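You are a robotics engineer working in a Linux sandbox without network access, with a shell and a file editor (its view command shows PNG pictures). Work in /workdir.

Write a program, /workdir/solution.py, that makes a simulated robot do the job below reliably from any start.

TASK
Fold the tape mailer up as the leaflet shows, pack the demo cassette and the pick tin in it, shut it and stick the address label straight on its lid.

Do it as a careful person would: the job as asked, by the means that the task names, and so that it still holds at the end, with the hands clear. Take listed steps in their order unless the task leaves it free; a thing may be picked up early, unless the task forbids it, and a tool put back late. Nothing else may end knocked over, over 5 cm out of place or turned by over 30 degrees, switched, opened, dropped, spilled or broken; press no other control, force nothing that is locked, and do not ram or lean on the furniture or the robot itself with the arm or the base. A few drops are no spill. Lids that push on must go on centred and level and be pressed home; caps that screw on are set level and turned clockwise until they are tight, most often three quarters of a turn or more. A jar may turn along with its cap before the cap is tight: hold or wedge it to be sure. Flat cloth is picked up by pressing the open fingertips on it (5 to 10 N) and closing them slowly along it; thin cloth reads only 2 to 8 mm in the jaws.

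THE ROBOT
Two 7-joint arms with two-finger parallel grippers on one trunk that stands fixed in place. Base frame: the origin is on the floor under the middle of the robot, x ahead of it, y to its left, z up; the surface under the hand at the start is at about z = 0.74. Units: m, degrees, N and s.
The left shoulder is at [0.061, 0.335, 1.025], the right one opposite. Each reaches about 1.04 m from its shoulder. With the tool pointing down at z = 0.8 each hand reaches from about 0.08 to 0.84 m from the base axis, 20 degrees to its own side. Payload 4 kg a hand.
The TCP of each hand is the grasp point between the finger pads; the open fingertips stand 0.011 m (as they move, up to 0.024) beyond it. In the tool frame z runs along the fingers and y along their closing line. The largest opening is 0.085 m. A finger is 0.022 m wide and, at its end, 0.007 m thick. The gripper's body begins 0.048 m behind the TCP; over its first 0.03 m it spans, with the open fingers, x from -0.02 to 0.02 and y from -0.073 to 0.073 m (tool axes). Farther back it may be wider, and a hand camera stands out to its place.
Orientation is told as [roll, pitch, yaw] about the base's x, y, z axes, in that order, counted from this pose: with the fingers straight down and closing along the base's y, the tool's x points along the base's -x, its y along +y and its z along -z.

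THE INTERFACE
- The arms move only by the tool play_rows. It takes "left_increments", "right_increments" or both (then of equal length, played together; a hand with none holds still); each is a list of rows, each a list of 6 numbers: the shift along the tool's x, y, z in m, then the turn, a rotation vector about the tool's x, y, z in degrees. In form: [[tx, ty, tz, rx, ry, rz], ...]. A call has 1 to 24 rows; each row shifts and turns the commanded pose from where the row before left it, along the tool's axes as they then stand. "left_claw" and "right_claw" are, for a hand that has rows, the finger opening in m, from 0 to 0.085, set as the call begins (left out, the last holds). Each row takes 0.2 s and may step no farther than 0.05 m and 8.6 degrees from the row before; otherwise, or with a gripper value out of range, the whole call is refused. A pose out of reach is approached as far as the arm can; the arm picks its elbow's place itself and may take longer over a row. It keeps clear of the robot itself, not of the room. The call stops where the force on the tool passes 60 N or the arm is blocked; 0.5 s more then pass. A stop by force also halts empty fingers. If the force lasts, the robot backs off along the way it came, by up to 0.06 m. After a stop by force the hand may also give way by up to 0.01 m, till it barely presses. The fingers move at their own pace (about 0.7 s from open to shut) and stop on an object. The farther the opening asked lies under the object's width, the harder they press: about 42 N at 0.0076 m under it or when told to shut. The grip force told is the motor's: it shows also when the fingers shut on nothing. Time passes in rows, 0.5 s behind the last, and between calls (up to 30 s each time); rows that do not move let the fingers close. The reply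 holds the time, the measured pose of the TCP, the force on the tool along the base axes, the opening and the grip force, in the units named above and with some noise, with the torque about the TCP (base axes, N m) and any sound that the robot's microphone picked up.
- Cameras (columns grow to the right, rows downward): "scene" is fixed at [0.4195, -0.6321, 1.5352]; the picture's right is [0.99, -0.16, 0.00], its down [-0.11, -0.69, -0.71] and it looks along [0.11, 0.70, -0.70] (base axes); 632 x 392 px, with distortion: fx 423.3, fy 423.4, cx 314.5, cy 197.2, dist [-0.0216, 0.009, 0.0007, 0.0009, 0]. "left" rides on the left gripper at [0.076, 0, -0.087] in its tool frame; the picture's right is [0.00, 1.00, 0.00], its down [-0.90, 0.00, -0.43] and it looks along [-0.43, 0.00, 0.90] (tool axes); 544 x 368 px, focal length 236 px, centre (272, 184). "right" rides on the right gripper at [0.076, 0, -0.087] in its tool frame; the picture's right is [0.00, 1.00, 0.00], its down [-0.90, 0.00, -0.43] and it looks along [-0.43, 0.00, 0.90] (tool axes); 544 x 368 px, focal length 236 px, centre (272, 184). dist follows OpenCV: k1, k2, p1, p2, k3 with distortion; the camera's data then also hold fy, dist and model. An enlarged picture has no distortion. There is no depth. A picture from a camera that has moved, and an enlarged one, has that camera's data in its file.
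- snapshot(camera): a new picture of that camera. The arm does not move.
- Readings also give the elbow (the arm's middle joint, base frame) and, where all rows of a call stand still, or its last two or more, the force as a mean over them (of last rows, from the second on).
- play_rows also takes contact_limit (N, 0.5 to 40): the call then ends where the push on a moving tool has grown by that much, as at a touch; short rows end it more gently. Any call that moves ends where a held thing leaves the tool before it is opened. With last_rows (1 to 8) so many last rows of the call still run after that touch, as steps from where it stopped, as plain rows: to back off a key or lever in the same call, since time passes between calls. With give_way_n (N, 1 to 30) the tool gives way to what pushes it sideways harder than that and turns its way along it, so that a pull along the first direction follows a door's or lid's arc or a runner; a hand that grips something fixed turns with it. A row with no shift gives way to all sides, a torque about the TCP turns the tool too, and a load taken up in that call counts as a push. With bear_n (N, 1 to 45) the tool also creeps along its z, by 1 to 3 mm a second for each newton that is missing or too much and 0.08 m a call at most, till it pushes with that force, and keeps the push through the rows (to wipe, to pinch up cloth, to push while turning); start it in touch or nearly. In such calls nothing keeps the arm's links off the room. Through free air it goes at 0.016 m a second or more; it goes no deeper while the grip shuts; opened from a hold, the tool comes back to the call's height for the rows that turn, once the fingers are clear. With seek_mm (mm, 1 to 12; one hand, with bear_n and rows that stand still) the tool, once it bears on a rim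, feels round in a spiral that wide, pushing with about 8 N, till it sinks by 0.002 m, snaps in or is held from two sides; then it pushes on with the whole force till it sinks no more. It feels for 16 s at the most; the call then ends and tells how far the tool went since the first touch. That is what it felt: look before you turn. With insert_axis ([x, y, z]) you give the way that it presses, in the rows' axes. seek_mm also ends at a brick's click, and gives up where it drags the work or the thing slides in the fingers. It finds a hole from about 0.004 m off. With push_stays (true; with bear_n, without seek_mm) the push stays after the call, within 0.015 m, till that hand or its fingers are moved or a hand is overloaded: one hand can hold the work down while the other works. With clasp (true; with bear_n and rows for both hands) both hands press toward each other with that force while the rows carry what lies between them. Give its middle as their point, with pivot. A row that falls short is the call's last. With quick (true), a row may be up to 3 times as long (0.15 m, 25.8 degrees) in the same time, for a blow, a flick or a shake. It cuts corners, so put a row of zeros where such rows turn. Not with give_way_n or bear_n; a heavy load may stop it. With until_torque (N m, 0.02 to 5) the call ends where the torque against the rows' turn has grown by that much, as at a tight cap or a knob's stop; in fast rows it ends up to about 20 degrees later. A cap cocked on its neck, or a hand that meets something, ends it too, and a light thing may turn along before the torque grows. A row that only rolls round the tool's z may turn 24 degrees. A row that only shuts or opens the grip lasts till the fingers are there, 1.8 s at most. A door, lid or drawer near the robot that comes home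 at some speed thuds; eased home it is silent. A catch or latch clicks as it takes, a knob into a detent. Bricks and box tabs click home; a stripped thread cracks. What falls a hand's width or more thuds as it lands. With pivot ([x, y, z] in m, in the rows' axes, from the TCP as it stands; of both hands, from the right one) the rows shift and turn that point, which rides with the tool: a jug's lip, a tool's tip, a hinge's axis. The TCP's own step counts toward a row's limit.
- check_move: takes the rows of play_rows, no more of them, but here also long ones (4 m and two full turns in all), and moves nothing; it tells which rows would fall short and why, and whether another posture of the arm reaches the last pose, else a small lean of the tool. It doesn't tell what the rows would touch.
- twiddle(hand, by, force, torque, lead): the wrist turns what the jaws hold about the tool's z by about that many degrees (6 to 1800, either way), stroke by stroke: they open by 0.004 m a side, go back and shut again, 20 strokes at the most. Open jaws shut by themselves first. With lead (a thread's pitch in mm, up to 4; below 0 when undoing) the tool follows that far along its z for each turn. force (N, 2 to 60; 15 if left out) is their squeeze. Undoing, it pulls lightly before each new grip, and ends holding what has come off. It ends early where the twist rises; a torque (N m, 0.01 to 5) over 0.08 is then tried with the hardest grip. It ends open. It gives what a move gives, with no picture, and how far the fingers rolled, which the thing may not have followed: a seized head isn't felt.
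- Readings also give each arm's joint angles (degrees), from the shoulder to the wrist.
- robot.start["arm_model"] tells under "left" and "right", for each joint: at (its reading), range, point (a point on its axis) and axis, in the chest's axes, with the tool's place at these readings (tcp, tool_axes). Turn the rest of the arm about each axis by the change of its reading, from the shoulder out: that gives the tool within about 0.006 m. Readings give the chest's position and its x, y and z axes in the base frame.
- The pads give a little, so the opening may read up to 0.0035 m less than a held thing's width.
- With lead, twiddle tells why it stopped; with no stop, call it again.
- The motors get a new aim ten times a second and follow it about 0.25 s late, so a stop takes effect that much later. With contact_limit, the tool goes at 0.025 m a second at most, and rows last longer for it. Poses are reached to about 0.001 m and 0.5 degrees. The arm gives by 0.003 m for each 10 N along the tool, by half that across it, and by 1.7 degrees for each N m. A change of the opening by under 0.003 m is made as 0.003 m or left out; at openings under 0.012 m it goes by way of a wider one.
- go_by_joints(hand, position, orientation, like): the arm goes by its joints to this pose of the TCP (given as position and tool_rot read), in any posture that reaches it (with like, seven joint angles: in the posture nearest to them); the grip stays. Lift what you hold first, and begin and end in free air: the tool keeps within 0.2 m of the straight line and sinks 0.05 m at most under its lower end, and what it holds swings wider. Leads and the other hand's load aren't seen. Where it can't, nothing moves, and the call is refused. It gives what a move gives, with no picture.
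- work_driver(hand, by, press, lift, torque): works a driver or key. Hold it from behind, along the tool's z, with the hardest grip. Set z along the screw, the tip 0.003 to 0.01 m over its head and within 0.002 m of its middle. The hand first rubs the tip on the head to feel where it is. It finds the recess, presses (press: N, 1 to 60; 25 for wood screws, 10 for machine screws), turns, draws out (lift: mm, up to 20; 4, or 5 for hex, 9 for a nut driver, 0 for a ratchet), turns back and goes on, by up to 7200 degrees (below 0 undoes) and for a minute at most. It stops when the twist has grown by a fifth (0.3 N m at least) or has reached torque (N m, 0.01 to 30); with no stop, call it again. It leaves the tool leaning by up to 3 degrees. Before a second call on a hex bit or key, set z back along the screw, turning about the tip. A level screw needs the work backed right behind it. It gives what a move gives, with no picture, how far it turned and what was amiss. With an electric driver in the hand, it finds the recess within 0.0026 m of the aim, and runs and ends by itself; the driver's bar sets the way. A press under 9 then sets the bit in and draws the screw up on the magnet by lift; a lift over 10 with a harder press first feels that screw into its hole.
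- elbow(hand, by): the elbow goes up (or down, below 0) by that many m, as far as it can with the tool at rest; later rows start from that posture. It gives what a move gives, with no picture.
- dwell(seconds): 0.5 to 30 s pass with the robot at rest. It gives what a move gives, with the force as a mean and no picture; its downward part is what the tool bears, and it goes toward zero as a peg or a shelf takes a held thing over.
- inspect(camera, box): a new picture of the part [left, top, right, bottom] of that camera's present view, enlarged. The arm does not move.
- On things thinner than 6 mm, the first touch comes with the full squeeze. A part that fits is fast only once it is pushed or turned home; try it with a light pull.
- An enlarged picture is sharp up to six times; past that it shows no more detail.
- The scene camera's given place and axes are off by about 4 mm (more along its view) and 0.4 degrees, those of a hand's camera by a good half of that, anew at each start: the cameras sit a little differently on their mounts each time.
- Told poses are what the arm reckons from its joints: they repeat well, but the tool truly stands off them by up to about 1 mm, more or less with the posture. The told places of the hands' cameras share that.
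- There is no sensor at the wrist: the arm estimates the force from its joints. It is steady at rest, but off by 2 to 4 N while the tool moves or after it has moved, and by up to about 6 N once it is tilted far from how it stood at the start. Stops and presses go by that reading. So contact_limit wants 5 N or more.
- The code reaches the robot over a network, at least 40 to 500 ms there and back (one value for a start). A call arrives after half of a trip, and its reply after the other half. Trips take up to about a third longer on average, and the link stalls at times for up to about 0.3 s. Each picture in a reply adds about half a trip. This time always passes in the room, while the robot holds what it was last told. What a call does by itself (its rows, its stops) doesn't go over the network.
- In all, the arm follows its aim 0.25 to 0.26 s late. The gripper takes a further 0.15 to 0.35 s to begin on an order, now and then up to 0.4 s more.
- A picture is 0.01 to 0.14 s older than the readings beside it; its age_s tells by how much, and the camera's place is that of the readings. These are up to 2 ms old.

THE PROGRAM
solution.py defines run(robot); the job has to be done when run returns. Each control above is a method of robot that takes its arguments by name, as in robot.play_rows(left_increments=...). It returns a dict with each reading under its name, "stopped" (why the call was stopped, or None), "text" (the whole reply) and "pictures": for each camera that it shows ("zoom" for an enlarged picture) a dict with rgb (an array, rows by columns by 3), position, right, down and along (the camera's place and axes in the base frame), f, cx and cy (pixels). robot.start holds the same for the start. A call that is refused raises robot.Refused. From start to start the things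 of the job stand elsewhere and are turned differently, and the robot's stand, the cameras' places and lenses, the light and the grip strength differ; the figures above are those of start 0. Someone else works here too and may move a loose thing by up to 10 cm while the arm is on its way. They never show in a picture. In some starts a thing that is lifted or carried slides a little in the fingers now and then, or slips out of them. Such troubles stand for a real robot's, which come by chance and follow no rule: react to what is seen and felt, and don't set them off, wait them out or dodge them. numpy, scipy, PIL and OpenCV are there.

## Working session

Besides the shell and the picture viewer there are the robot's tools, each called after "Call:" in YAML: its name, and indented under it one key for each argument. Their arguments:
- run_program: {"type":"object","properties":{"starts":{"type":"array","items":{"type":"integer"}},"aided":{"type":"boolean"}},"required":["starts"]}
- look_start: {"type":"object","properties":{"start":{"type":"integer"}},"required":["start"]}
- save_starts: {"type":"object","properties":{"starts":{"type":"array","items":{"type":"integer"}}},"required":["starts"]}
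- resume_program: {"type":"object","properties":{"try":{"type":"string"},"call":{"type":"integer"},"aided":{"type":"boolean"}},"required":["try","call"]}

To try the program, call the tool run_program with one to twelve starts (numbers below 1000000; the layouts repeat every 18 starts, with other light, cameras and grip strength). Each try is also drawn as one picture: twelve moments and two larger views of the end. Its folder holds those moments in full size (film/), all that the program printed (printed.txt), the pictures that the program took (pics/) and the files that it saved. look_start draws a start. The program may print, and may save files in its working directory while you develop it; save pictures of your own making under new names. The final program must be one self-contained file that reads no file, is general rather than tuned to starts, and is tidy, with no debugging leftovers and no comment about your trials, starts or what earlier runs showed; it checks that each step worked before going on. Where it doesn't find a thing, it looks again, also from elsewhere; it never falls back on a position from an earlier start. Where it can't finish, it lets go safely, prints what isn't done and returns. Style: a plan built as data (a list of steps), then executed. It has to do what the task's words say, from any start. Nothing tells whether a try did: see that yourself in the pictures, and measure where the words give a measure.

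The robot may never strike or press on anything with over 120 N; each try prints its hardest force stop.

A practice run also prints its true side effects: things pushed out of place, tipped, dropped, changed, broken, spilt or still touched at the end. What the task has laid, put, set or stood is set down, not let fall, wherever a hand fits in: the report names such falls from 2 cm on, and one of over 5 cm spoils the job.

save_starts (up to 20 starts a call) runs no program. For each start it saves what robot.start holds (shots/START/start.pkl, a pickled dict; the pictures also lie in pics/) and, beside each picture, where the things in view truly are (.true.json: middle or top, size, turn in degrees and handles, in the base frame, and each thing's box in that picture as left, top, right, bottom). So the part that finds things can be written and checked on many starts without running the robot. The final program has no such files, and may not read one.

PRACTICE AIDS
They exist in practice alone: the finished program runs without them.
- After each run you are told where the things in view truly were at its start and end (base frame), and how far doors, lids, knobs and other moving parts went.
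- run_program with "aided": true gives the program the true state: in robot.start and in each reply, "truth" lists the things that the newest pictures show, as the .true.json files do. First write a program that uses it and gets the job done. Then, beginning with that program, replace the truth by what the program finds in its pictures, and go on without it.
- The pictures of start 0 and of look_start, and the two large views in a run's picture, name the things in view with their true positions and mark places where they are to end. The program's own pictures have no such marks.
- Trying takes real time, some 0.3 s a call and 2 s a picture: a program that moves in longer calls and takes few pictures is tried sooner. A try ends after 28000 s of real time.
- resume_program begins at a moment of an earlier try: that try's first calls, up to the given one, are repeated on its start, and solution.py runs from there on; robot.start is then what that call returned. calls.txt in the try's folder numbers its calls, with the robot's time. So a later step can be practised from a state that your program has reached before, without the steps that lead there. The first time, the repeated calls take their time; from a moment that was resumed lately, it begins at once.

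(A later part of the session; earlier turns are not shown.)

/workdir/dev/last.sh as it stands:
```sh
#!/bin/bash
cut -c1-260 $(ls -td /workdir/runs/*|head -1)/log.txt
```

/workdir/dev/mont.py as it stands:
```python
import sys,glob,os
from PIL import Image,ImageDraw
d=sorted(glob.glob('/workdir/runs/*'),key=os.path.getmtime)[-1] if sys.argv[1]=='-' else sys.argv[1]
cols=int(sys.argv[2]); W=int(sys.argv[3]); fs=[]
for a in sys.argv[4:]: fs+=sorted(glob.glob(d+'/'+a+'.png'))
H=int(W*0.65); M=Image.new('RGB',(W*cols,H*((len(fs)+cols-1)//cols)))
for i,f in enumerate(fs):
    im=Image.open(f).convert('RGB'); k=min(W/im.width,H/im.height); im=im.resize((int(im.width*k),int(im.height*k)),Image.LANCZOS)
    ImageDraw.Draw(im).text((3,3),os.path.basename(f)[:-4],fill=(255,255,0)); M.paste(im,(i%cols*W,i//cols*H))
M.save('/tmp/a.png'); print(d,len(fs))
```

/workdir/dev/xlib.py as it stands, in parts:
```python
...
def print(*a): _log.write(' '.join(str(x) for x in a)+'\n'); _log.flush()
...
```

Call:
resume_program:
  try: "runs/012_start14"
  call: 46
  aided: true

```text
start 14: the program ran to its end; ended at 140 s after 19 calls; force stops 0; side effects: post box is still touched; picture: runs/013_start14/film.png
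truly, at the start (base frame, m): tape mailer middle [0.546, -0.026, 0.741], turned -103.0 degrees; demo cassette middle [0.598, 0.282, 0.786], turned -115.0 degrees; tape mailer inside top [0.549, -0.027, 0.743], turned -103.0 degrees; pick tin middle [0.535, 0.311, 0.76], turned -115.0 degrees; address label middle [0.517, -0.324, 0.816], turned -104.0 degrees; tape mailer right wall top middle [0.514, -0.164, 0.741], turned to -0.0 degrees (shut 90.0, open 0.0); tape mailer right outer wall middle [0.521, -0.134, 0.741], turned to -0.0 degrees (shut 90.0, open 0.0); tape mailer right inner wall middle [0.507, -0.193, 0.741], turned to -0.0 degrees (shut 90.0, open 0.0); tape mailer right back ear middle [0.596, -0.141, 0.741], turned to 0.0 degrees (shut 90.0, open 0.0); tape mailer right front ear middle [0.45, -0.108, 0.741], turned to -0.0 degrees (shut 90.0, open 0.0); label feeder middle [0.571, -0.337, 0.777], turned -104.0 degrees; tape mailer back wall middle [0.62, -0.043, 0.741], turned to -0.0 degrees (shut 90.0, open 0.0); tape mailer right lid wing middle [0.673, -0.15, 0.741], turned to 0.0 degrees (shut 90.0, open 0.0); tape mailer front wall middle [0.471, -0.009, 0.741], turned to 0.0 degrees (shut 90.0, open 0.0); tape mailer lid middle [0.693, -0.06, 0.741], turned to -0.0 degrees (shut 90.0, open 0.0); order board middle [0.571, 0.294, 0.751], turned -115.0 degrees
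truly, at the end (base frame, m): tape mailer middle [0.563, -0.033, 0.741], turned -98.0 degrees; demo cassette middle [0.598, 0.282, 0.786], turned -115.0 degrees; tape mailer inside top [0.567, -0.033, 0.743], turned -98.0 degrees; pick tin middle [0.535, 0.311, 0.76], turned -115.0 degrees; address label middle [0.517, -0.324, 0.816], turned -104.0 degrees; tape mailer left back ear middle [0.651, 0.058, 0.742], turned to 0.2 degrees (shut 90.0, open 0.0); tape mailer back wall middle [0.639, -0.043, 0.742], turned to 0.1 degrees (shut 90.0, open 0.0); tape mailer left outer wall middle [0.578, 0.077, 0.742], turned to 0.1 degrees (shut 90.0, open 0.0); tape mailer front wall middle [0.508, -0.025, 0.768], turned to 76.5 degrees (shut 90.0, open 0.0); tape mailer left wall top middle [0.582, 0.108, 0.742], turned to -0.1 degrees (shut 90.0, open 0.0); tape mailer right front ear middle [0.493, -0.125, 0.766], turned to -5.3 degrees (shut 90.0, open 0.0); tape mailer left front ear middle [0.52, 0.075, 0.766], turned to -5.3 degrees (shut 90.0, open 0.0); tape mailer left lid wing middle [0.726, 0.038, 0.742], turned to 0.1 degrees (shut 90.0, open 0.0); tape mailer lid middle [0.713, -0.053, 0.742], turned to -0.0 degrees (shut 90.0, open 0.0); tape mailer left inner wall middle [0.586, 0.138, 0.742], turned to -0.1 degrees (shut 90.0, open 0.0); tape mailer right back ear middle [0.624, -0.143, 0.742], turned to 0.1 degrees (shut 90.0, open 0.0)
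truly, parts that move: tape mailer right wall top turns from 90 (shut) to 0 (open) degrees: -0 at the start, -0 to 0.1 on the way, 0.1 at the end; tape mailer right outer wall turns from 90 (shut) to 0 (open) degrees: -0 at the start, -0 to 0.8 on the way, 0 at the end; tape mailer right inner wall turns from 90 (shut) to 0 (open) degrees: -0 at the start, -0 to 0.1 on the way, 0.1 at the end; tape mailer right back ear turns from 90 (shut) to 0 (open) degrees: 0 at the start, 0 to 0.1 on the way, 0.1 at the end; tape mailer right front ear turns from 90 (shut) to 0 (open) degrees: -0 at the start, -15.1 to 0.5 on the way, -5.3 at the end; tape mailer back wall turns from 90 (shut) to 0 (open) degrees: -0 at the start, -0 to 6.2 on the way, 0.1 at the end; tape mailer right lid wing turns from 90 (shut) to 0 (open) degrees: 0 at the start, 0 to 0.2 on the way, 0.2 at the end; tape mailer front wall turns from 90 (shut) to 0 (open) degrees: 0 at the start, 0 to 142.6 on the way, 76.5 at the end
```

```bash
cd /workdir/dev; ./last.sh; python3 mont.py - 3 500 'd*' 'e*'
```

```text
a {'front wall': 46.5} [0.563, -0.032, 0.741] -98.0
95 [ 0.1 -0.4 -0.2] [-2.0, 1.6, 0.2] [-0.2, 0.14, -0.03]
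d095 {'front wall': 95.8} [0.563, -0.032, 0.742] -98.0
free [-0.  -0.6 -0. ] [-0.4, 0.5, 0.0] [0.19, -0.07, 0.11]
e095 {'front wall': 60.9} [0.563, -0.032, 0.741] -98.0
125 [-0.1 -0.8  0.8] [-0.9, 1.3, 1.3] [-0.19, 0.03, -0.01]
d125 {'front wall': 120.1} [0.563, -0.032, 0.741] -98.0
free [-0.2 -0.4  0.5] [-1.2, -1.5, -1.4] [0.26, -0.1, 0.09]
e125 {'front wall': 65.0} [0.563, -0.032, 0.741] -98.0
155 [-0.2 -2.1  7. ] [-6.2, 0.2, 11.9] [-0.27, -0.06, 0.03]
d155 {'front wall': 142.6, 'right front ear': -15.1, 'left front ear': -15.1} [0.563, -0.032, 0.741] -98.0
free [-0.2 -0.4 -0. ] [-0.6, 1.2, -0.2] [-0.05, -0.14, -0.05]
e155 {'front wall': 76.5, 'right front ear': -5.3, 'left front ear': -5.3} [0.563, -0.032, 0.741] -98.0
f {'front wall': 76.5, 'right front ear': -5.3, 'left front ear': -5.3} [0.563, -0.033, 0.741] -98.0
/workdir/runs/013_start14 6
```

```bash
cd /workdir/dev
cat > ortho.py <<'E'
import pickle,json,numpy as np,cv2
from PIL import Image
def proj(c,P):
    d=P-np.array(c['position']); z=d@c['along']; x=d@c['right']/z; y=d@c['down']/z
    if c.get('dist') is not None:
        k1,k2,p1,p2,k3=c['dist']; r=x*x+y*y; s=1+k1*r+k2*r*r+k3*r**3
        x,y=x*s+2*p1*x*y+p2*(r+2*x*x),y*s+p1*(r+2*y*y)+2*p2*x*y
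    return (c['cx']+c['f']*x).astype('f'),(c['cy']+c.get('fy',c['f'])*y).astype('f')
if __name__=='__main__':
    ims=[]
    for i in range(18):
        c=pickle.load(open(f'../shots/{i}/start.pkl','rb'))['pictures']['scene']
        Y,X=np.meshgrid(np.arange(.65,-.6,-.003),np.arange(1.0,.22,-.003))
        im=cv2.remap(c['rgb'],*proj(c,np.dstack([X,Y,X*0+.74])),cv2.INTER_LINEAR)
        for x in (.35,.45,.8): cv2.line(im,(0,int((1-x)/.003)),(999,int((1-x)/.003)),(255,0,0),1)
        cv2.line(im,(216,0),(216,999),(255,0,0),1); cv2.putText(im,str(i),(5,20),0,.7,(255,255,0),2)
        ims.append(im)
    ims+=[ims[0]*0]*2
    Image.fromarray(np.vstack([np.hstack(ims[4*r:4*r+4]) for r in range(5)])).save('/tmp/a.png')
E
python3 ortho.py
```

```text
(no output)
```

View /tmp/a.png

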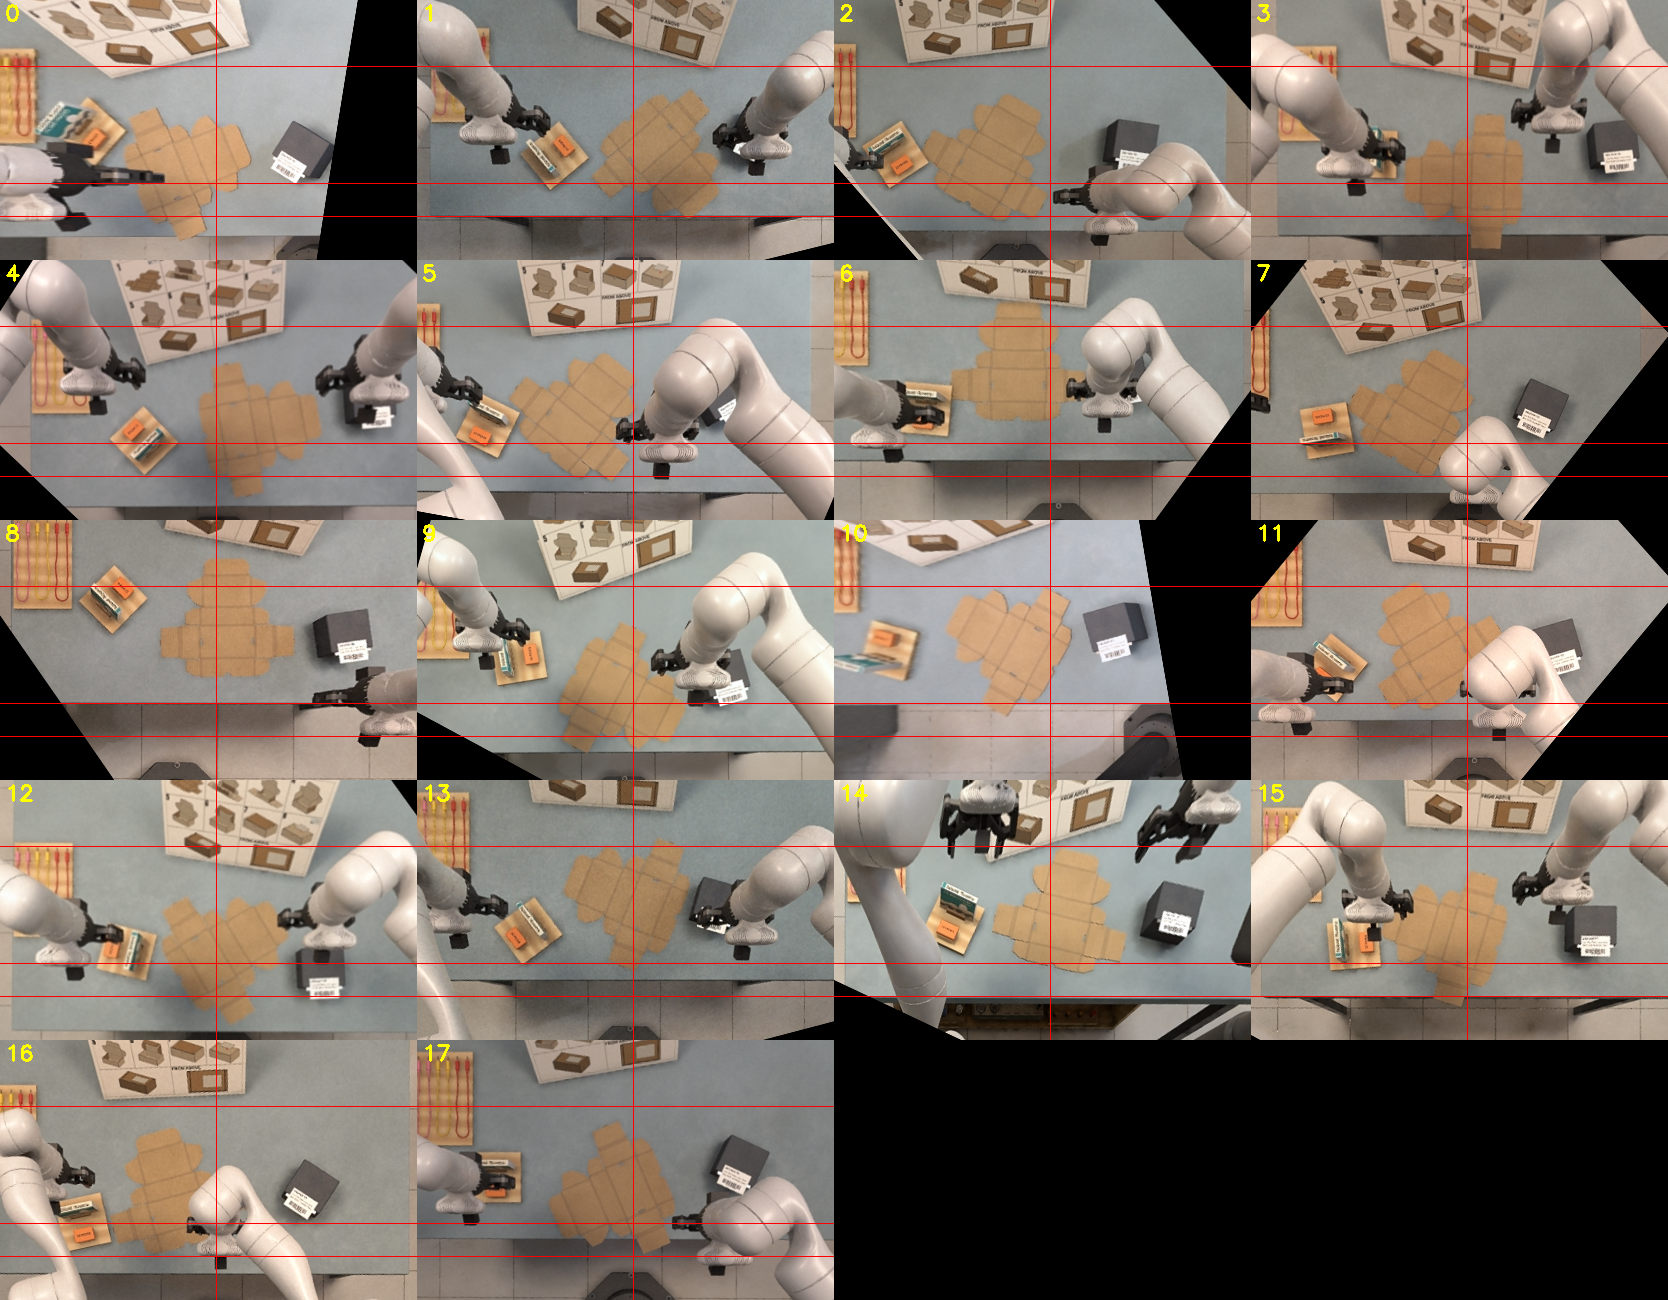

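```bash
cd /workdir; ls; ls dev; cat dev/xlib.py
```

```text
dev
geo.py
pics
runs
shots
solution.py
start0
e1.py
e2.py
e3.py
e4.py
e5.py
e6.py
e7.py
e8.py
e9.py
last.sh
mk.sh
mont.py
ortho.py
xlib.py
import numpy as np, cv2, time
from PIL import Image
from scipy.spatial.transform import Rotation as Rot
_log=open('log.txt','w'); _T0=time.time()
def print(*a): _log.write(' '.join(str(x) for x in a)+'\n'); _log.flush()
R0=np.diag([-1.,1.,-1.])
def unit(v):
    v=np.asarray(v,float); return v/np.linalg.norm(v)
def rot(axis,deg): return Rot.from_rotvec(unit(axis)*np.radians(deg)).as_matrix()
def Rz(a): return rot([0,0,1],a)
def frame(z,x):
    z=unit(z); x=unit(np.asarray(x,float)-z*np.dot(x,z)); return np.column_stack([x,np.cross(z,x),z])
def tipz(gap):
    g=np.clip(gap,0,0.085)
    return float(np.interp(g,[0,.02,.04,.06,.075,.085],[.024,.0235,.0218,.0185,.0145,.011]))
class Bot:
    def __init__(s,robot):
        s.r=robot; s.last=robot.start; s.cmd={}; s.n=0; s.truth={}
        s.read(robot.start); s.sc=robot.start.get('pictures',{}).get('scene')
        if s.sc is None: s.sc=s.snap('scene')
        if 'left_position' not in robot.start: s.read(robot.dwell(seconds=.5))
        for h in ('left','right'): s.sync(h)
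    def read(s,rep):
        if 'left_position' in rep: s.last=rep
        for t in rep.get('truth',[]) or []: s.truth[t['name']]=t
        return rep
    def pose(s,h):
        return np.array(s.last[h+'_position'],float), Rot.from_euler('xyz',s.last[h+'_tool_rot'],degrees=True).as_matrix()@R0
    def sync(s,h): s.cmd[h]=s.pose(h)
    def st(s,tag='',q=False):
        L=s.last
        print(tag,'t=%.0f/%.0f'%(L['time_s'],time.time()-_T0),*['| %s %s F%s g%.1f'%(h[0],np.round(s.B.loc(*s.pose(h),L[h+'_finger_gap']),1) if hasattr(s,'B') else L[h+'_position'],L[h+'_force'],L[h+'_finger_gap']*1000)+(' q%s'%[round(a) for a in L[h+'_joint angles']] if q else '') for h in('left','right')])
    def move(s,left=None,right=None,v=0.03,w=8,lc=None,rc=None,**kw):
        """left/right: lists of (p,R), equal length"""
        paths={h:(p if isinstance(p,list) else [p]) for h,p in(('left',left),('right',right)) if p is not None}
        n=len(next(iter(paths.values()))); rows={h:[] for h in paths}; poses={h:[] for h in paths}
        cur={h:s.cmd[h] for h in paths}
        for i in range(n):
            k=1
            for h in paths:
                p,R=paths[h][i]
                k=max(k,int(np.ceil(max(np.linalg.norm(p-cur[h][0])/v,np.degrees(Rot.from_matrix(cur[h][1].T@R).magnitude())/w)-1e-6)))
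            for h in paths:
                p0,Ra=cur[h]; p,R=paths[h][i]; rv=Rot.from_matrix(Ra.T@R).as_rotvec(); pp,Rp=p0,Ra
                for j in range(1,k+1):
                    pj=p0+(p-p0)*j/k; Rj=Ra@Rot.from_rotvec(rv*j/k).as_matrix()
                    rows[h].append([*map(float,Rp.T@(pj-pp)),*map(float,np.degrees(rv/k))]); poses[h].append((pj,Rj)); pp,Rp=pj,Rj
                cur[h]=(np.array(p,float),R)
        N=len(next(iter(rows.values())))
        for a in range(0,N,24):
            args={h+'_increments':rows[h][a:a+24] for h in rows}
            if lc is not None: args['left_claw']=lc
            if rc is not None: args['right_claw']=rc
            rep=s.read(s.r.play_rows(**args,**kw))
            for h in rows: s.cmd[h]=poses[h][min(a+24,N)-1]
            if rep['stopped'] or 'bear_n' in kw:
                if rep['stopped']: print('STOP',rep['stopped'][:75])
                for h in rows: s.sync(h)
                if rep['stopped']: break
        return rep
    def go(s,h,path,claw=None,**kw):
        return s.move(**{h:path,h[0]+'c':claw},**kw)
    def claw(s,h,g):
        return s.read(s.r.play_rows(**{h+'_increments':[[0]*6],h+'_claw':g}))
    def snap(s,cam,name=None):
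        p=s.read(s.r.snapshot(camera=cam))['pictures'][cam]
        if name: Image.fromarray(p['rgb']).save(name+'.png')
        return p
    def zoom(s,cam,centre,radius,name=None):
        p=s.sc if cam=='scene' else s.snap(cam)
        d=np.asarray(centre)-p['position']; z=d@p['along']; u=p['cx']+p['f']*(d@p['right'])/z; v=p['cy']+p['f']*(d@p['down'])/z; r=radius*p['f']/z
        H,W=p['rgb'].shape[:2]
        box=[int(max(0,u-r*1.5)),int(max(0,v-r)),int(min(W,u+r*1.5)),int(min(H,v+r))]
        q=s.read(s.r.inspect(camera=cam,box=box))['pictures']['zoom']
        if name: Image.fromarray(q['rgb']).save(name+'.png')
        return q
    def angles(s,tag=''):
        print(tag,{n[12:]:t['now'] for n,t in s.truth.items() if 'now' in t and abs(t['now'])>1.4}, s.truth.get('tape mailer',{}).get('centre'),s.truth.get('tape mailer',{}).get('yaw'))
class Box:
    def __init__(s,c,yaw,z=0.74): s.o=np.array([c[0],c[1],z]); s.R=Rz(yaw)
    def P(s,x,y,z): return s.o+s.R@np.array([x,y,z])/1000
    def loc(s,p,R,gap=0): return s.R.T@(p+R[:,2]*tipz(gap)-s.o)*1000
    def tip(s,xyz,zdir,xdir,gap=0.0,off=(0,0,0)):
        R=s.R@frame(zdir,xdir)
        return s.P(*xyz)-R@(np.array([0,0,tipz(gap)])+np.array(off)/1000),R
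class Kin:
    def __init__(s,m,chest=(0,0,1.0247)):
        s.at=np.array(m['at']); s.rng=np.array(m['range']); s.pt=np.array(m['point'])+chest; s.ax=np.array([unit(a) for a in m['axis']])
        s.tcp=np.array(m['tcp'])+chest; s.R=Rot.from_matrix(np.array(m['tool_axes']).T).as_matrix()
    def fk(s,q):
        Rs=Rot.from_rotvec(s.ax*np.radians(q-s.at)[:,None]).as_matrix()
        R=np.eye(3); t=np.zeros(3); P=[];A=[]
        for i in range(7):
            P.append(R@s.pt[i]+t); A.append(R@s.ax[i])
            t=t+R@(s.pt[i]-Rs[i]@s.pt[i]); R=R@Rs[i]
        return R@s.tcp+t,R@s.R,np.array(P),np.array(A)
    def ik(s,p,R,q0,centre=0.0,it=60):
        q=np.array(q0,float); mid=s.rng.mean(1); half=(s.rng[:,1]-s.rng[:,0])/2
        for i in range(it):
            pc,Rc,P,A=s.fk(q)
            e=np.r_[p-pc,.3*Rot.from_matrix(R@Rc.T).as_rotvec()]
            if np.abs(e).max()<1e-4 and (centre==0 or i>25): break
            J=np.vstack([np.cross(A,pc-P).T,.3*A.T]); Ji=J.T@np.linalg.inv(J@J.T+1e-4*np.eye(6))
            dq=Ji@e
            if centre and i<it-10: dq+=(np.eye(7)-Ji@J)@(-centre*((q-mid)/half)**5)
            dq*=min(1,.3/max(np.abs(dq).max(),1e-9))
            q=np.clip(q+np.degrees(dq),s.rng[:,0],s.rng[:,1])
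        return q,np.abs(e).max()
HOME={'left':[0,30,0,80,0,70,0],'right':[0,30,0,80,0,70,0]}
def eul(R): return [float(a) for a in Rot.from_matrix(R@R0.T).as_euler('xyz',degrees=True)]
def jgo(b,h,pose,like=None):
    kw={} if like is None else {'like':[float(a) for a in like]}
    b.read(b.r.go_by_joints(hand=h,position=[float(a) for a in pose[0]],orientation=eul(pose[1]),**kw)); b.sync(h); b.go(h,pose)
np.set_printoptions(suppress=True)
def about(pose,point,axis,deg):
    Q=rot(axis,deg); return point+Q@(pose[0]-point),Q@pose[1]
def err(b,h): return np.round(b.B.R.T@(b.pose(h)[0]-b.cmd[h][0])*1000,1)
def cs(t): return np.cos(np.radians(t))
def sn(t): return np.sin(np.radians(t))
```

```bash
cd /workdir/dev; cat e9.py; cat mk.sh last.sh mont.py; cat ortho.py; cat ../geo.py; ls ../runs; ls ../start0 ../start0/pics
```

```text
def run(robot):
    b=Bot(robot); B=b.B=Box([.563,-.032],-98)
    D=[0,0,-1]; X=B.R[:,0]; Y=B.R[:,1]
    def look(n,c=(0,-30,20)): b.zoom('scene',B.P(*c),.14,n); b.angles(n)
    def e(t): print(t,err(b,'right'),b.last['right_force'],b.last['right_wrist_torque'])
    def P(y,z,t=10): return about(B.tip((25,y-7,z),D,[1,0,0]),B.P(25,y,z),X,t)
    b.go('right',[P(-95,70),P(-125,60)]); look('a')
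    b.go('left',(b.cmd['left'][0]-[0,0,.003],b.cmd['left'][1]))
    b.go('right',[P(-125,60),P(-120,20)],claw=0)
    for A in (95,125,155):
        path=[P(-49-42*cs(t)-3,42*sn(t)+2) for t in range(35,A+1,10)]
        b.go('right',path); e(A); look('d%03d'%A)
        b.go('right',path[::-1]+[P(-120,20)]); e('free');look('e%03d'%A)
    b.read(robot.dwell(seconds=8)); look('f')
#!/bin/bash
cat /workdir/dev/xlib.py $1 > /workdir/solution.py
#!/bin/bash
cut -c1-260 $(ls -td /workdir/runs/*|head -1)/log.txt
import sys,glob,os
from PIL import Image,ImageDraw
d=sorted(glob.glob('/workdir/runs/*'),key=os.path.getmtime)[-1] if sys.argv[1]=='-' else sys.argv[1]
cols=int(sys.argv[2]); W=int(sys.argv[3]); fs=[]
for a in sys.argv[4:]: fs+=sorted(glob.glob(d+'/'+a+'.png'))
H=int(W*0.65); M=Image.new('RGB',(W*cols,H*((len(fs)+cols-1)//cols)))
for i,f in enumerate(fs):
    im=Image.open(f).convert('RGB'); k=min(W/im.width,H/im.height); im=im.resize((int(im.width*k),int(im.height*k)),Image.LANCZOS)
    ImageDraw.Draw(im).text((3,3),os.path.basename(f)[:-4],fill=(255,255,0)); M.paste(im,(i%cols*W,i//cols*H))
M.save('/tmp/a.png'); print(d,len(fs))
import pickle,json,numpy as np,cv2
from PIL import Image
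def proj(c,P):
    d=P-np.array(c['position']); z=d@c['along']; x=d@c['right']/z; y=d@c['down']/z
    if c.get('dist') is not None:
        k1,k2,p1,p2,k3=c['dist']; r=x*x+y*y; s=1+k1*r+k2*r*r+k3*r**3
        x,y=x*s+2*p1*x*y+p2*(r+2*x*x),y*s+p1*(r+2*y*y)+2*p2*x*y
    return (c['cx']+c['f']*x).astype('f'),(c['cy']+c.get('fy',c['f'])*y).astype('f')
if __name__=='__main__':
    ims=[]
    for i in range(18):
        c=pickle.load(open(f'../shots/{i}/start.pkl','rb'))['pictures']['scene']
        Y,X=np.meshgrid(np.arange(.65,-.6,-.003),np.arange(1.0,.22,-.003))
        im=cv2.remap(c['rgb'],*proj(c,np.dstack([X,Y,X*0+.74])),cv2.INTER_LINEAR)
        for x in (.35,.45,.8): cv2.line(im,(0,int((1-x)/.003)),(999,int((1-x)/.003)),(255,0,0),1)
        cv2.line(im,(216,0),(216,999),(255,0,0),1); cv2.putText(im,str(i),(5,20),0,.7,(255,255,0),2)
        ims.append(im)
    ims+=[ims[0]*0]*2
    Image.fromarray(np.vstack([np.hstack(ims[4*r:4*r+4]) for r in range(5)])).save('/tmp/a.png')
import json,numpy as np,collections
D=collections.defaultdict(lambda:collections.defaultdict(list))
for i in range(18):
    th={}
    for c in ['scene','left','right']:
        for t in json.load(open(f'shots/{i}/pics/000_{c}.true.json'))['things']:
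            th[t['name']]=t
    m=th['tape mailer'];a=np.radians(m['yaw']);R=np.array([[np.cos(a),np.sin(a),0],[-np.sin(a),np.cos(a),0],[0,0,1]]);o=np.array(m['centre']);o[2]=.74
    for n,t in th.items():
        if 'moves' in t:
            D[n]['c'].append(R@(t['centre']-o));D[n]['p'].append(R@(t['pivot']-o));D[n]['ax'].append(R@t['axis']/1000)
            if 'handles' in t:D[n]['h'].append(R@(t['handles'][0]-o))
    for a_,b_ in [('order board','pick tin'),('order board','demo cassette'),('label feeder','address label')]:
        if a_ in th and b_ in th:
            m=th[a_];a=np.radians(m['yaw']);R=np.array([[np.cos(a),np.sin(a),0],[-np.sin(a),np.cos(a),0],[0,0,1]])
            D[b_]['rel'].append(R@(np.array(th[b_]['centre'])-m['centre']))
for n in sorted(D):
    print(n,len(list(D[n].values())[0]),{k:np.round(np.mean(v,0)*1000,1).tolist() for k,v in D[n].items()})
002_start15
003_start6
004_start8
005_start8
006_start8
007_start8
008_start14
009_start14
010_start14
011_start14
012_start14
013_start14
../start0:
pics

../start0/pics:
000_left.json
000_left.png
000_right.json
000_right.png
000_scene.json
000_scene.png
```

View /workdir/start0/pics/000_scene.png

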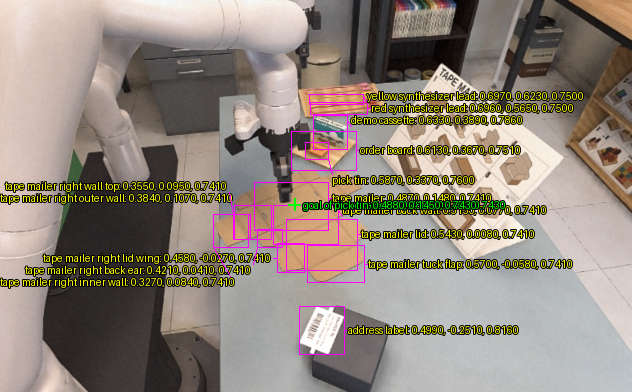

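```bash
cd /workdir; python3 geo.py; python3 -c "
import json
for t in json.load(open('shots/14/pics/000_scene.true.json'))['things']: print(t)
"; ls runs/002_start15; nproc; free -g
```

```text
address label 11 {'rel': [0.1, -55.1, 39.0]}
demo cassette 17 {'rel': [-0.1, 29.9, 34.8]}
pick tin 17 {'rel': [0.1, -39.9, 8.8]}
tape mailer back wall 11 {'c': [-0.2, 76.5, 1.1], 'p': [0.2, 48.8, 1.1], 'ax': [1.0, -0.0, 0.0]}
tape mailer front wall 13 {'c': [-0.2, -76.2, 1.1], 'p': [-0.3, -49.0, 1.1], 'ax': [-1.0, 0.0, 0.0]}
tape mailer left back ear 7 {'c': [-101.2, 75.2, 1.0], 'p': [-80.2, 77.3, 1.0], 'ax': [0.0, 1.0, 0.0], 'h': [-116.9, 71.1, 1.0]}
tape mailer left front ear 15 {'c': [-101.3, -75.0, 1.2], 'p': [-79.9, -77.2, 1.2], 'ax': [0.0, 1.0, 0.0], 'h': [-117.1, -71.3, 1.2]}
tape mailer left inner wall 10 {'c': [-172.1, 0.2, 1.2], 'p': [-145.3, -0.0, 1.3], 'ax': [0.0, 1.0, 0.0], 'h': [-191.3, 0.0, 1.1]}
tape mailer left lid wing 11 {'c': [-92.1, 151.5, 1.0], 'p': [-72.2, 149.6, 1.0], 'ax': [-0.0, 1.0, 0.0], 'h': [-110.4, 161.2, 1.0]}
tape mailer left outer wall 8 {'c': [-111.1, 0.1, 1.1], 'p': [-83.8, -0.1, 1.1], 'ax': [0.0, 1.0, 0.0]}
tape mailer left wall top 10 {'c': [-142.1, -0.1, 1.2], 'p': [-138.7, 0.1, 1.2], 'ax': [0.0, 1.0, 0.0]}
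tape mailer lid 9 {'c': [-0.2, 151.3, 1.0], 'p': [-0.2, 103.9, 1.0], 'ax': [1.0, 0.0, 0.0]}
tape mailer right back ear 10 {'c': [101.3, 74.9, 1.3], 'p': [80.0, 77.0, 1.3], 'ax': [-0.0, -1.0, 0.0], 'h': [117.0, 71.1, 1.3]}
tape mailer right front ear 13 {'c': [100.7, -75.1, 1.2], 'p': [79.5, -77.4, 1.2], 'ax': [-0.0, -1.0, 0.0], 'h': [116.7, -71.4, 1.2]}
tape mailer right inner wall 8 {'c': [171.9, -0.4, 1.4], 'p': [145.1, -0.5, 1.4], 'ax': [-0.0, -1.0, 0.0], 'h': [191.1, -0.5, 1.4]}
tape mailer right lid wing 9 {'c': [91.9, 151.6, 1.2], 'p': [72.0, 149.9, 1.2], 'ax': [0.0, -1.0, 0.0], 'h': [110.2, 161.7, 1.2]}
tape mailer right outer wall 14 {'c': [111.0, -0.2, 1.2], 'p': [83.3, -0.2, 1.2], 'ax': [-0.0, -1.0, 0.0]}
tape mailer right wall top 8 {'c': [141.9, -0.4, 1.4], 'p': [138.5, -0.6, 1.4], 'ax': [-0.0, -1.0, 0.0]}
tape mailer tuck flap 9 {'c': [-0.4, 222.4, 1.0], 'p': [-0.3, 198.5, 1.0], 'ax': [1.0, 0.0, 0.0], 'h': [-0.3, 238.5, 1.0]}
{'name': 'tape mailer', 'centre': [0.546, -0.026, 0.741], 'size': [0.166, 0.098, 0.003], 'yaw': -103.0, 'tilt': 0, 'foot_top_z': [0.74, 0.743], 'box': [290, 224, 357, 261]}
{'name': 'demo cassette', 'centre': [0.598, 0.282, 0.786], 'size': [0.109, 0.017, 0.07], 'yaw': -115.0, 'tilt': 0, 'foot_top_z': [0.751, 0.821], 'box': [181, 245, 229, 267]}
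{'name': 'tape mailer inside', 'top': [0.549, -0.027, 0.743], 'size': [0.122, 0.071], 'yaw': -103.0}
{'name': 'pick tin', 'centre': [0.535, 0.311, 0.76], 'size': [0.058, 0.04, 0.018], 'yaw': -115.0, 'tilt': 0, 'foot_top_z': [0.751, 0.769], 'box': [190, 276, 216, 293]}
{'name': 'address label', 'centre': [0.517, -0.324, 0.816], 'size': [0.08, 0.056, 0.0], 'yaw': -104.0, 'tilt': 0, 'foot_top_z': [0.815, 0.816], 'box': [408, 187, 443, 205]}
{'name': 'tape mailer right wall top', 'centre': [0.514, -0.164, 0.741], 'moves': 'turns', 'axis': [-0.97, 0.23, 0.0], 'pivot': [0.514, -0.161, 0.741], 'now': -0.0, 'shut_open': [90.0, 0.0], 'box': [368, 221, 380, 247]}
{'name': 'tape mailer right outer wall', 'centre': [0.521, -0.134, 0.741], 'moves': 'turns', 'axis': [-0.97, 0.23, 0.0], 'pivot': [0.527, -0.107, 0.741], 'now': -0.0, 'shut_open': [90.0, 0.0], 'box': [348, 220, 378, 251]}
{'name': 'tape mailer right inner wall', 'centre': [0.507, -0.193, 0.741], 'handles': [[0.502, -0.212, 0.741]], 'moves': 'turns', 'axis': [-0.97, 0.23, 0.0], 'pivot': [0.513, -0.167, 0.741], 'now': -0.0, 'shut_open': [90.0, 0.0], 'box': [370, 219, 398, 247]}
{'name': 'tape mailer right back ear', 'centre': [0.596, -0.141, 0.741], 'handles': [[0.589, -0.156, 0.741]], 'moves': 'turns', 'axis': [-0.97, 0.23, 0.0], 'pivot': [0.603, -0.121, 0.741], 'now': 0.0, 'shut_open': [90.0, 0.0], 'box': [343, 210, 362, 223]}
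{'name': 'tape mailer right front ear', 'centre': [0.45, -0.108, 0.741], 'handles': [[0.45, -0.124, 0.741]], 'moves': 'turns', 'axis': [-0.97, 0.23, 0.0], 'pivot': [0.452, -0.086, 0.741], 'now': -0.0, 'shut_open': [90.0, 0.0], 'box': [357, 249, 377, 266]}
{'name': 'label feeder', 'centre': [0.571, -0.337, 0.777], 'size': [0.12, 0.118, 0.075], 'yaw': -104.0, 'tilt': 0, 'foot_top_z': [0.74, 0.815], 'box': [389, 167, 445, 216]}
{'name': 'tape mailer back wall', 'centre': [0.62, -0.043, 0.741], 'moves': 'turns', 'axis': [-0.23, -0.97, 0.0], 'pivot': [0.593, -0.037, 0.741], 'now': -0.0, 'shut_open': [90.0, 0.0], 'box': [287, 210, 347, 233]}
{'name': 'tape mailer right lid wing', 'centre': [0.673, -0.15, 0.741], 'handles': [[0.678, -0.17, 0.741]], 'moves': 'turns', 'axis': [-0.97, 0.23, 0.0], 'pivot': [0.675, -0.13, 0.741], 'now': 0.0, 'shut_open': [90.0, 0.0], 'box': [333, 189, 351, 210]}
{'name': 'tape mailer front wall', 'centre': [0.471, -0.009, 0.741], 'moves': 'turns', 'axis': [0.23, 0.97, 0.0], 'pivot': [0.498, -0.015, 0.741], 'now': 0.0, 'shut_open': [90.0, 0.0], 'box': [297, 251, 362, 278]}
{'name': 'tape mailer lid', 'centre': [0.693, -0.06, 0.741], 'moves': 'turns', 'axis': [-0.23, -0.97, 0.0], 'pivot': [0.647, -0.05, 0.741], 'now': -0.0, 'shut_open': [90.0, 0.0], 'box': [284, 187, 339, 218]}
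{'name': 'order board', 'centre': [0.571, 0.294, 0.751], 'size': [0.14, 0.15, 0.023], 'yaw': -115.0, 'tilt': 0, 'foot_top_z': [0.74, 0.763], 'box': [176, 251, 237, 301]}
blank.png
calls.txt
feeder.png
film
film.png
leaf.png
leaf1.png
leaf2.png
leaf3.png
leaf4.png
pics
printed.txt
solution.py
2
               total        used        free      shared  buff/cache   available
Mem:               3           0           3           0           0           3
Swap:              0           0           0
```

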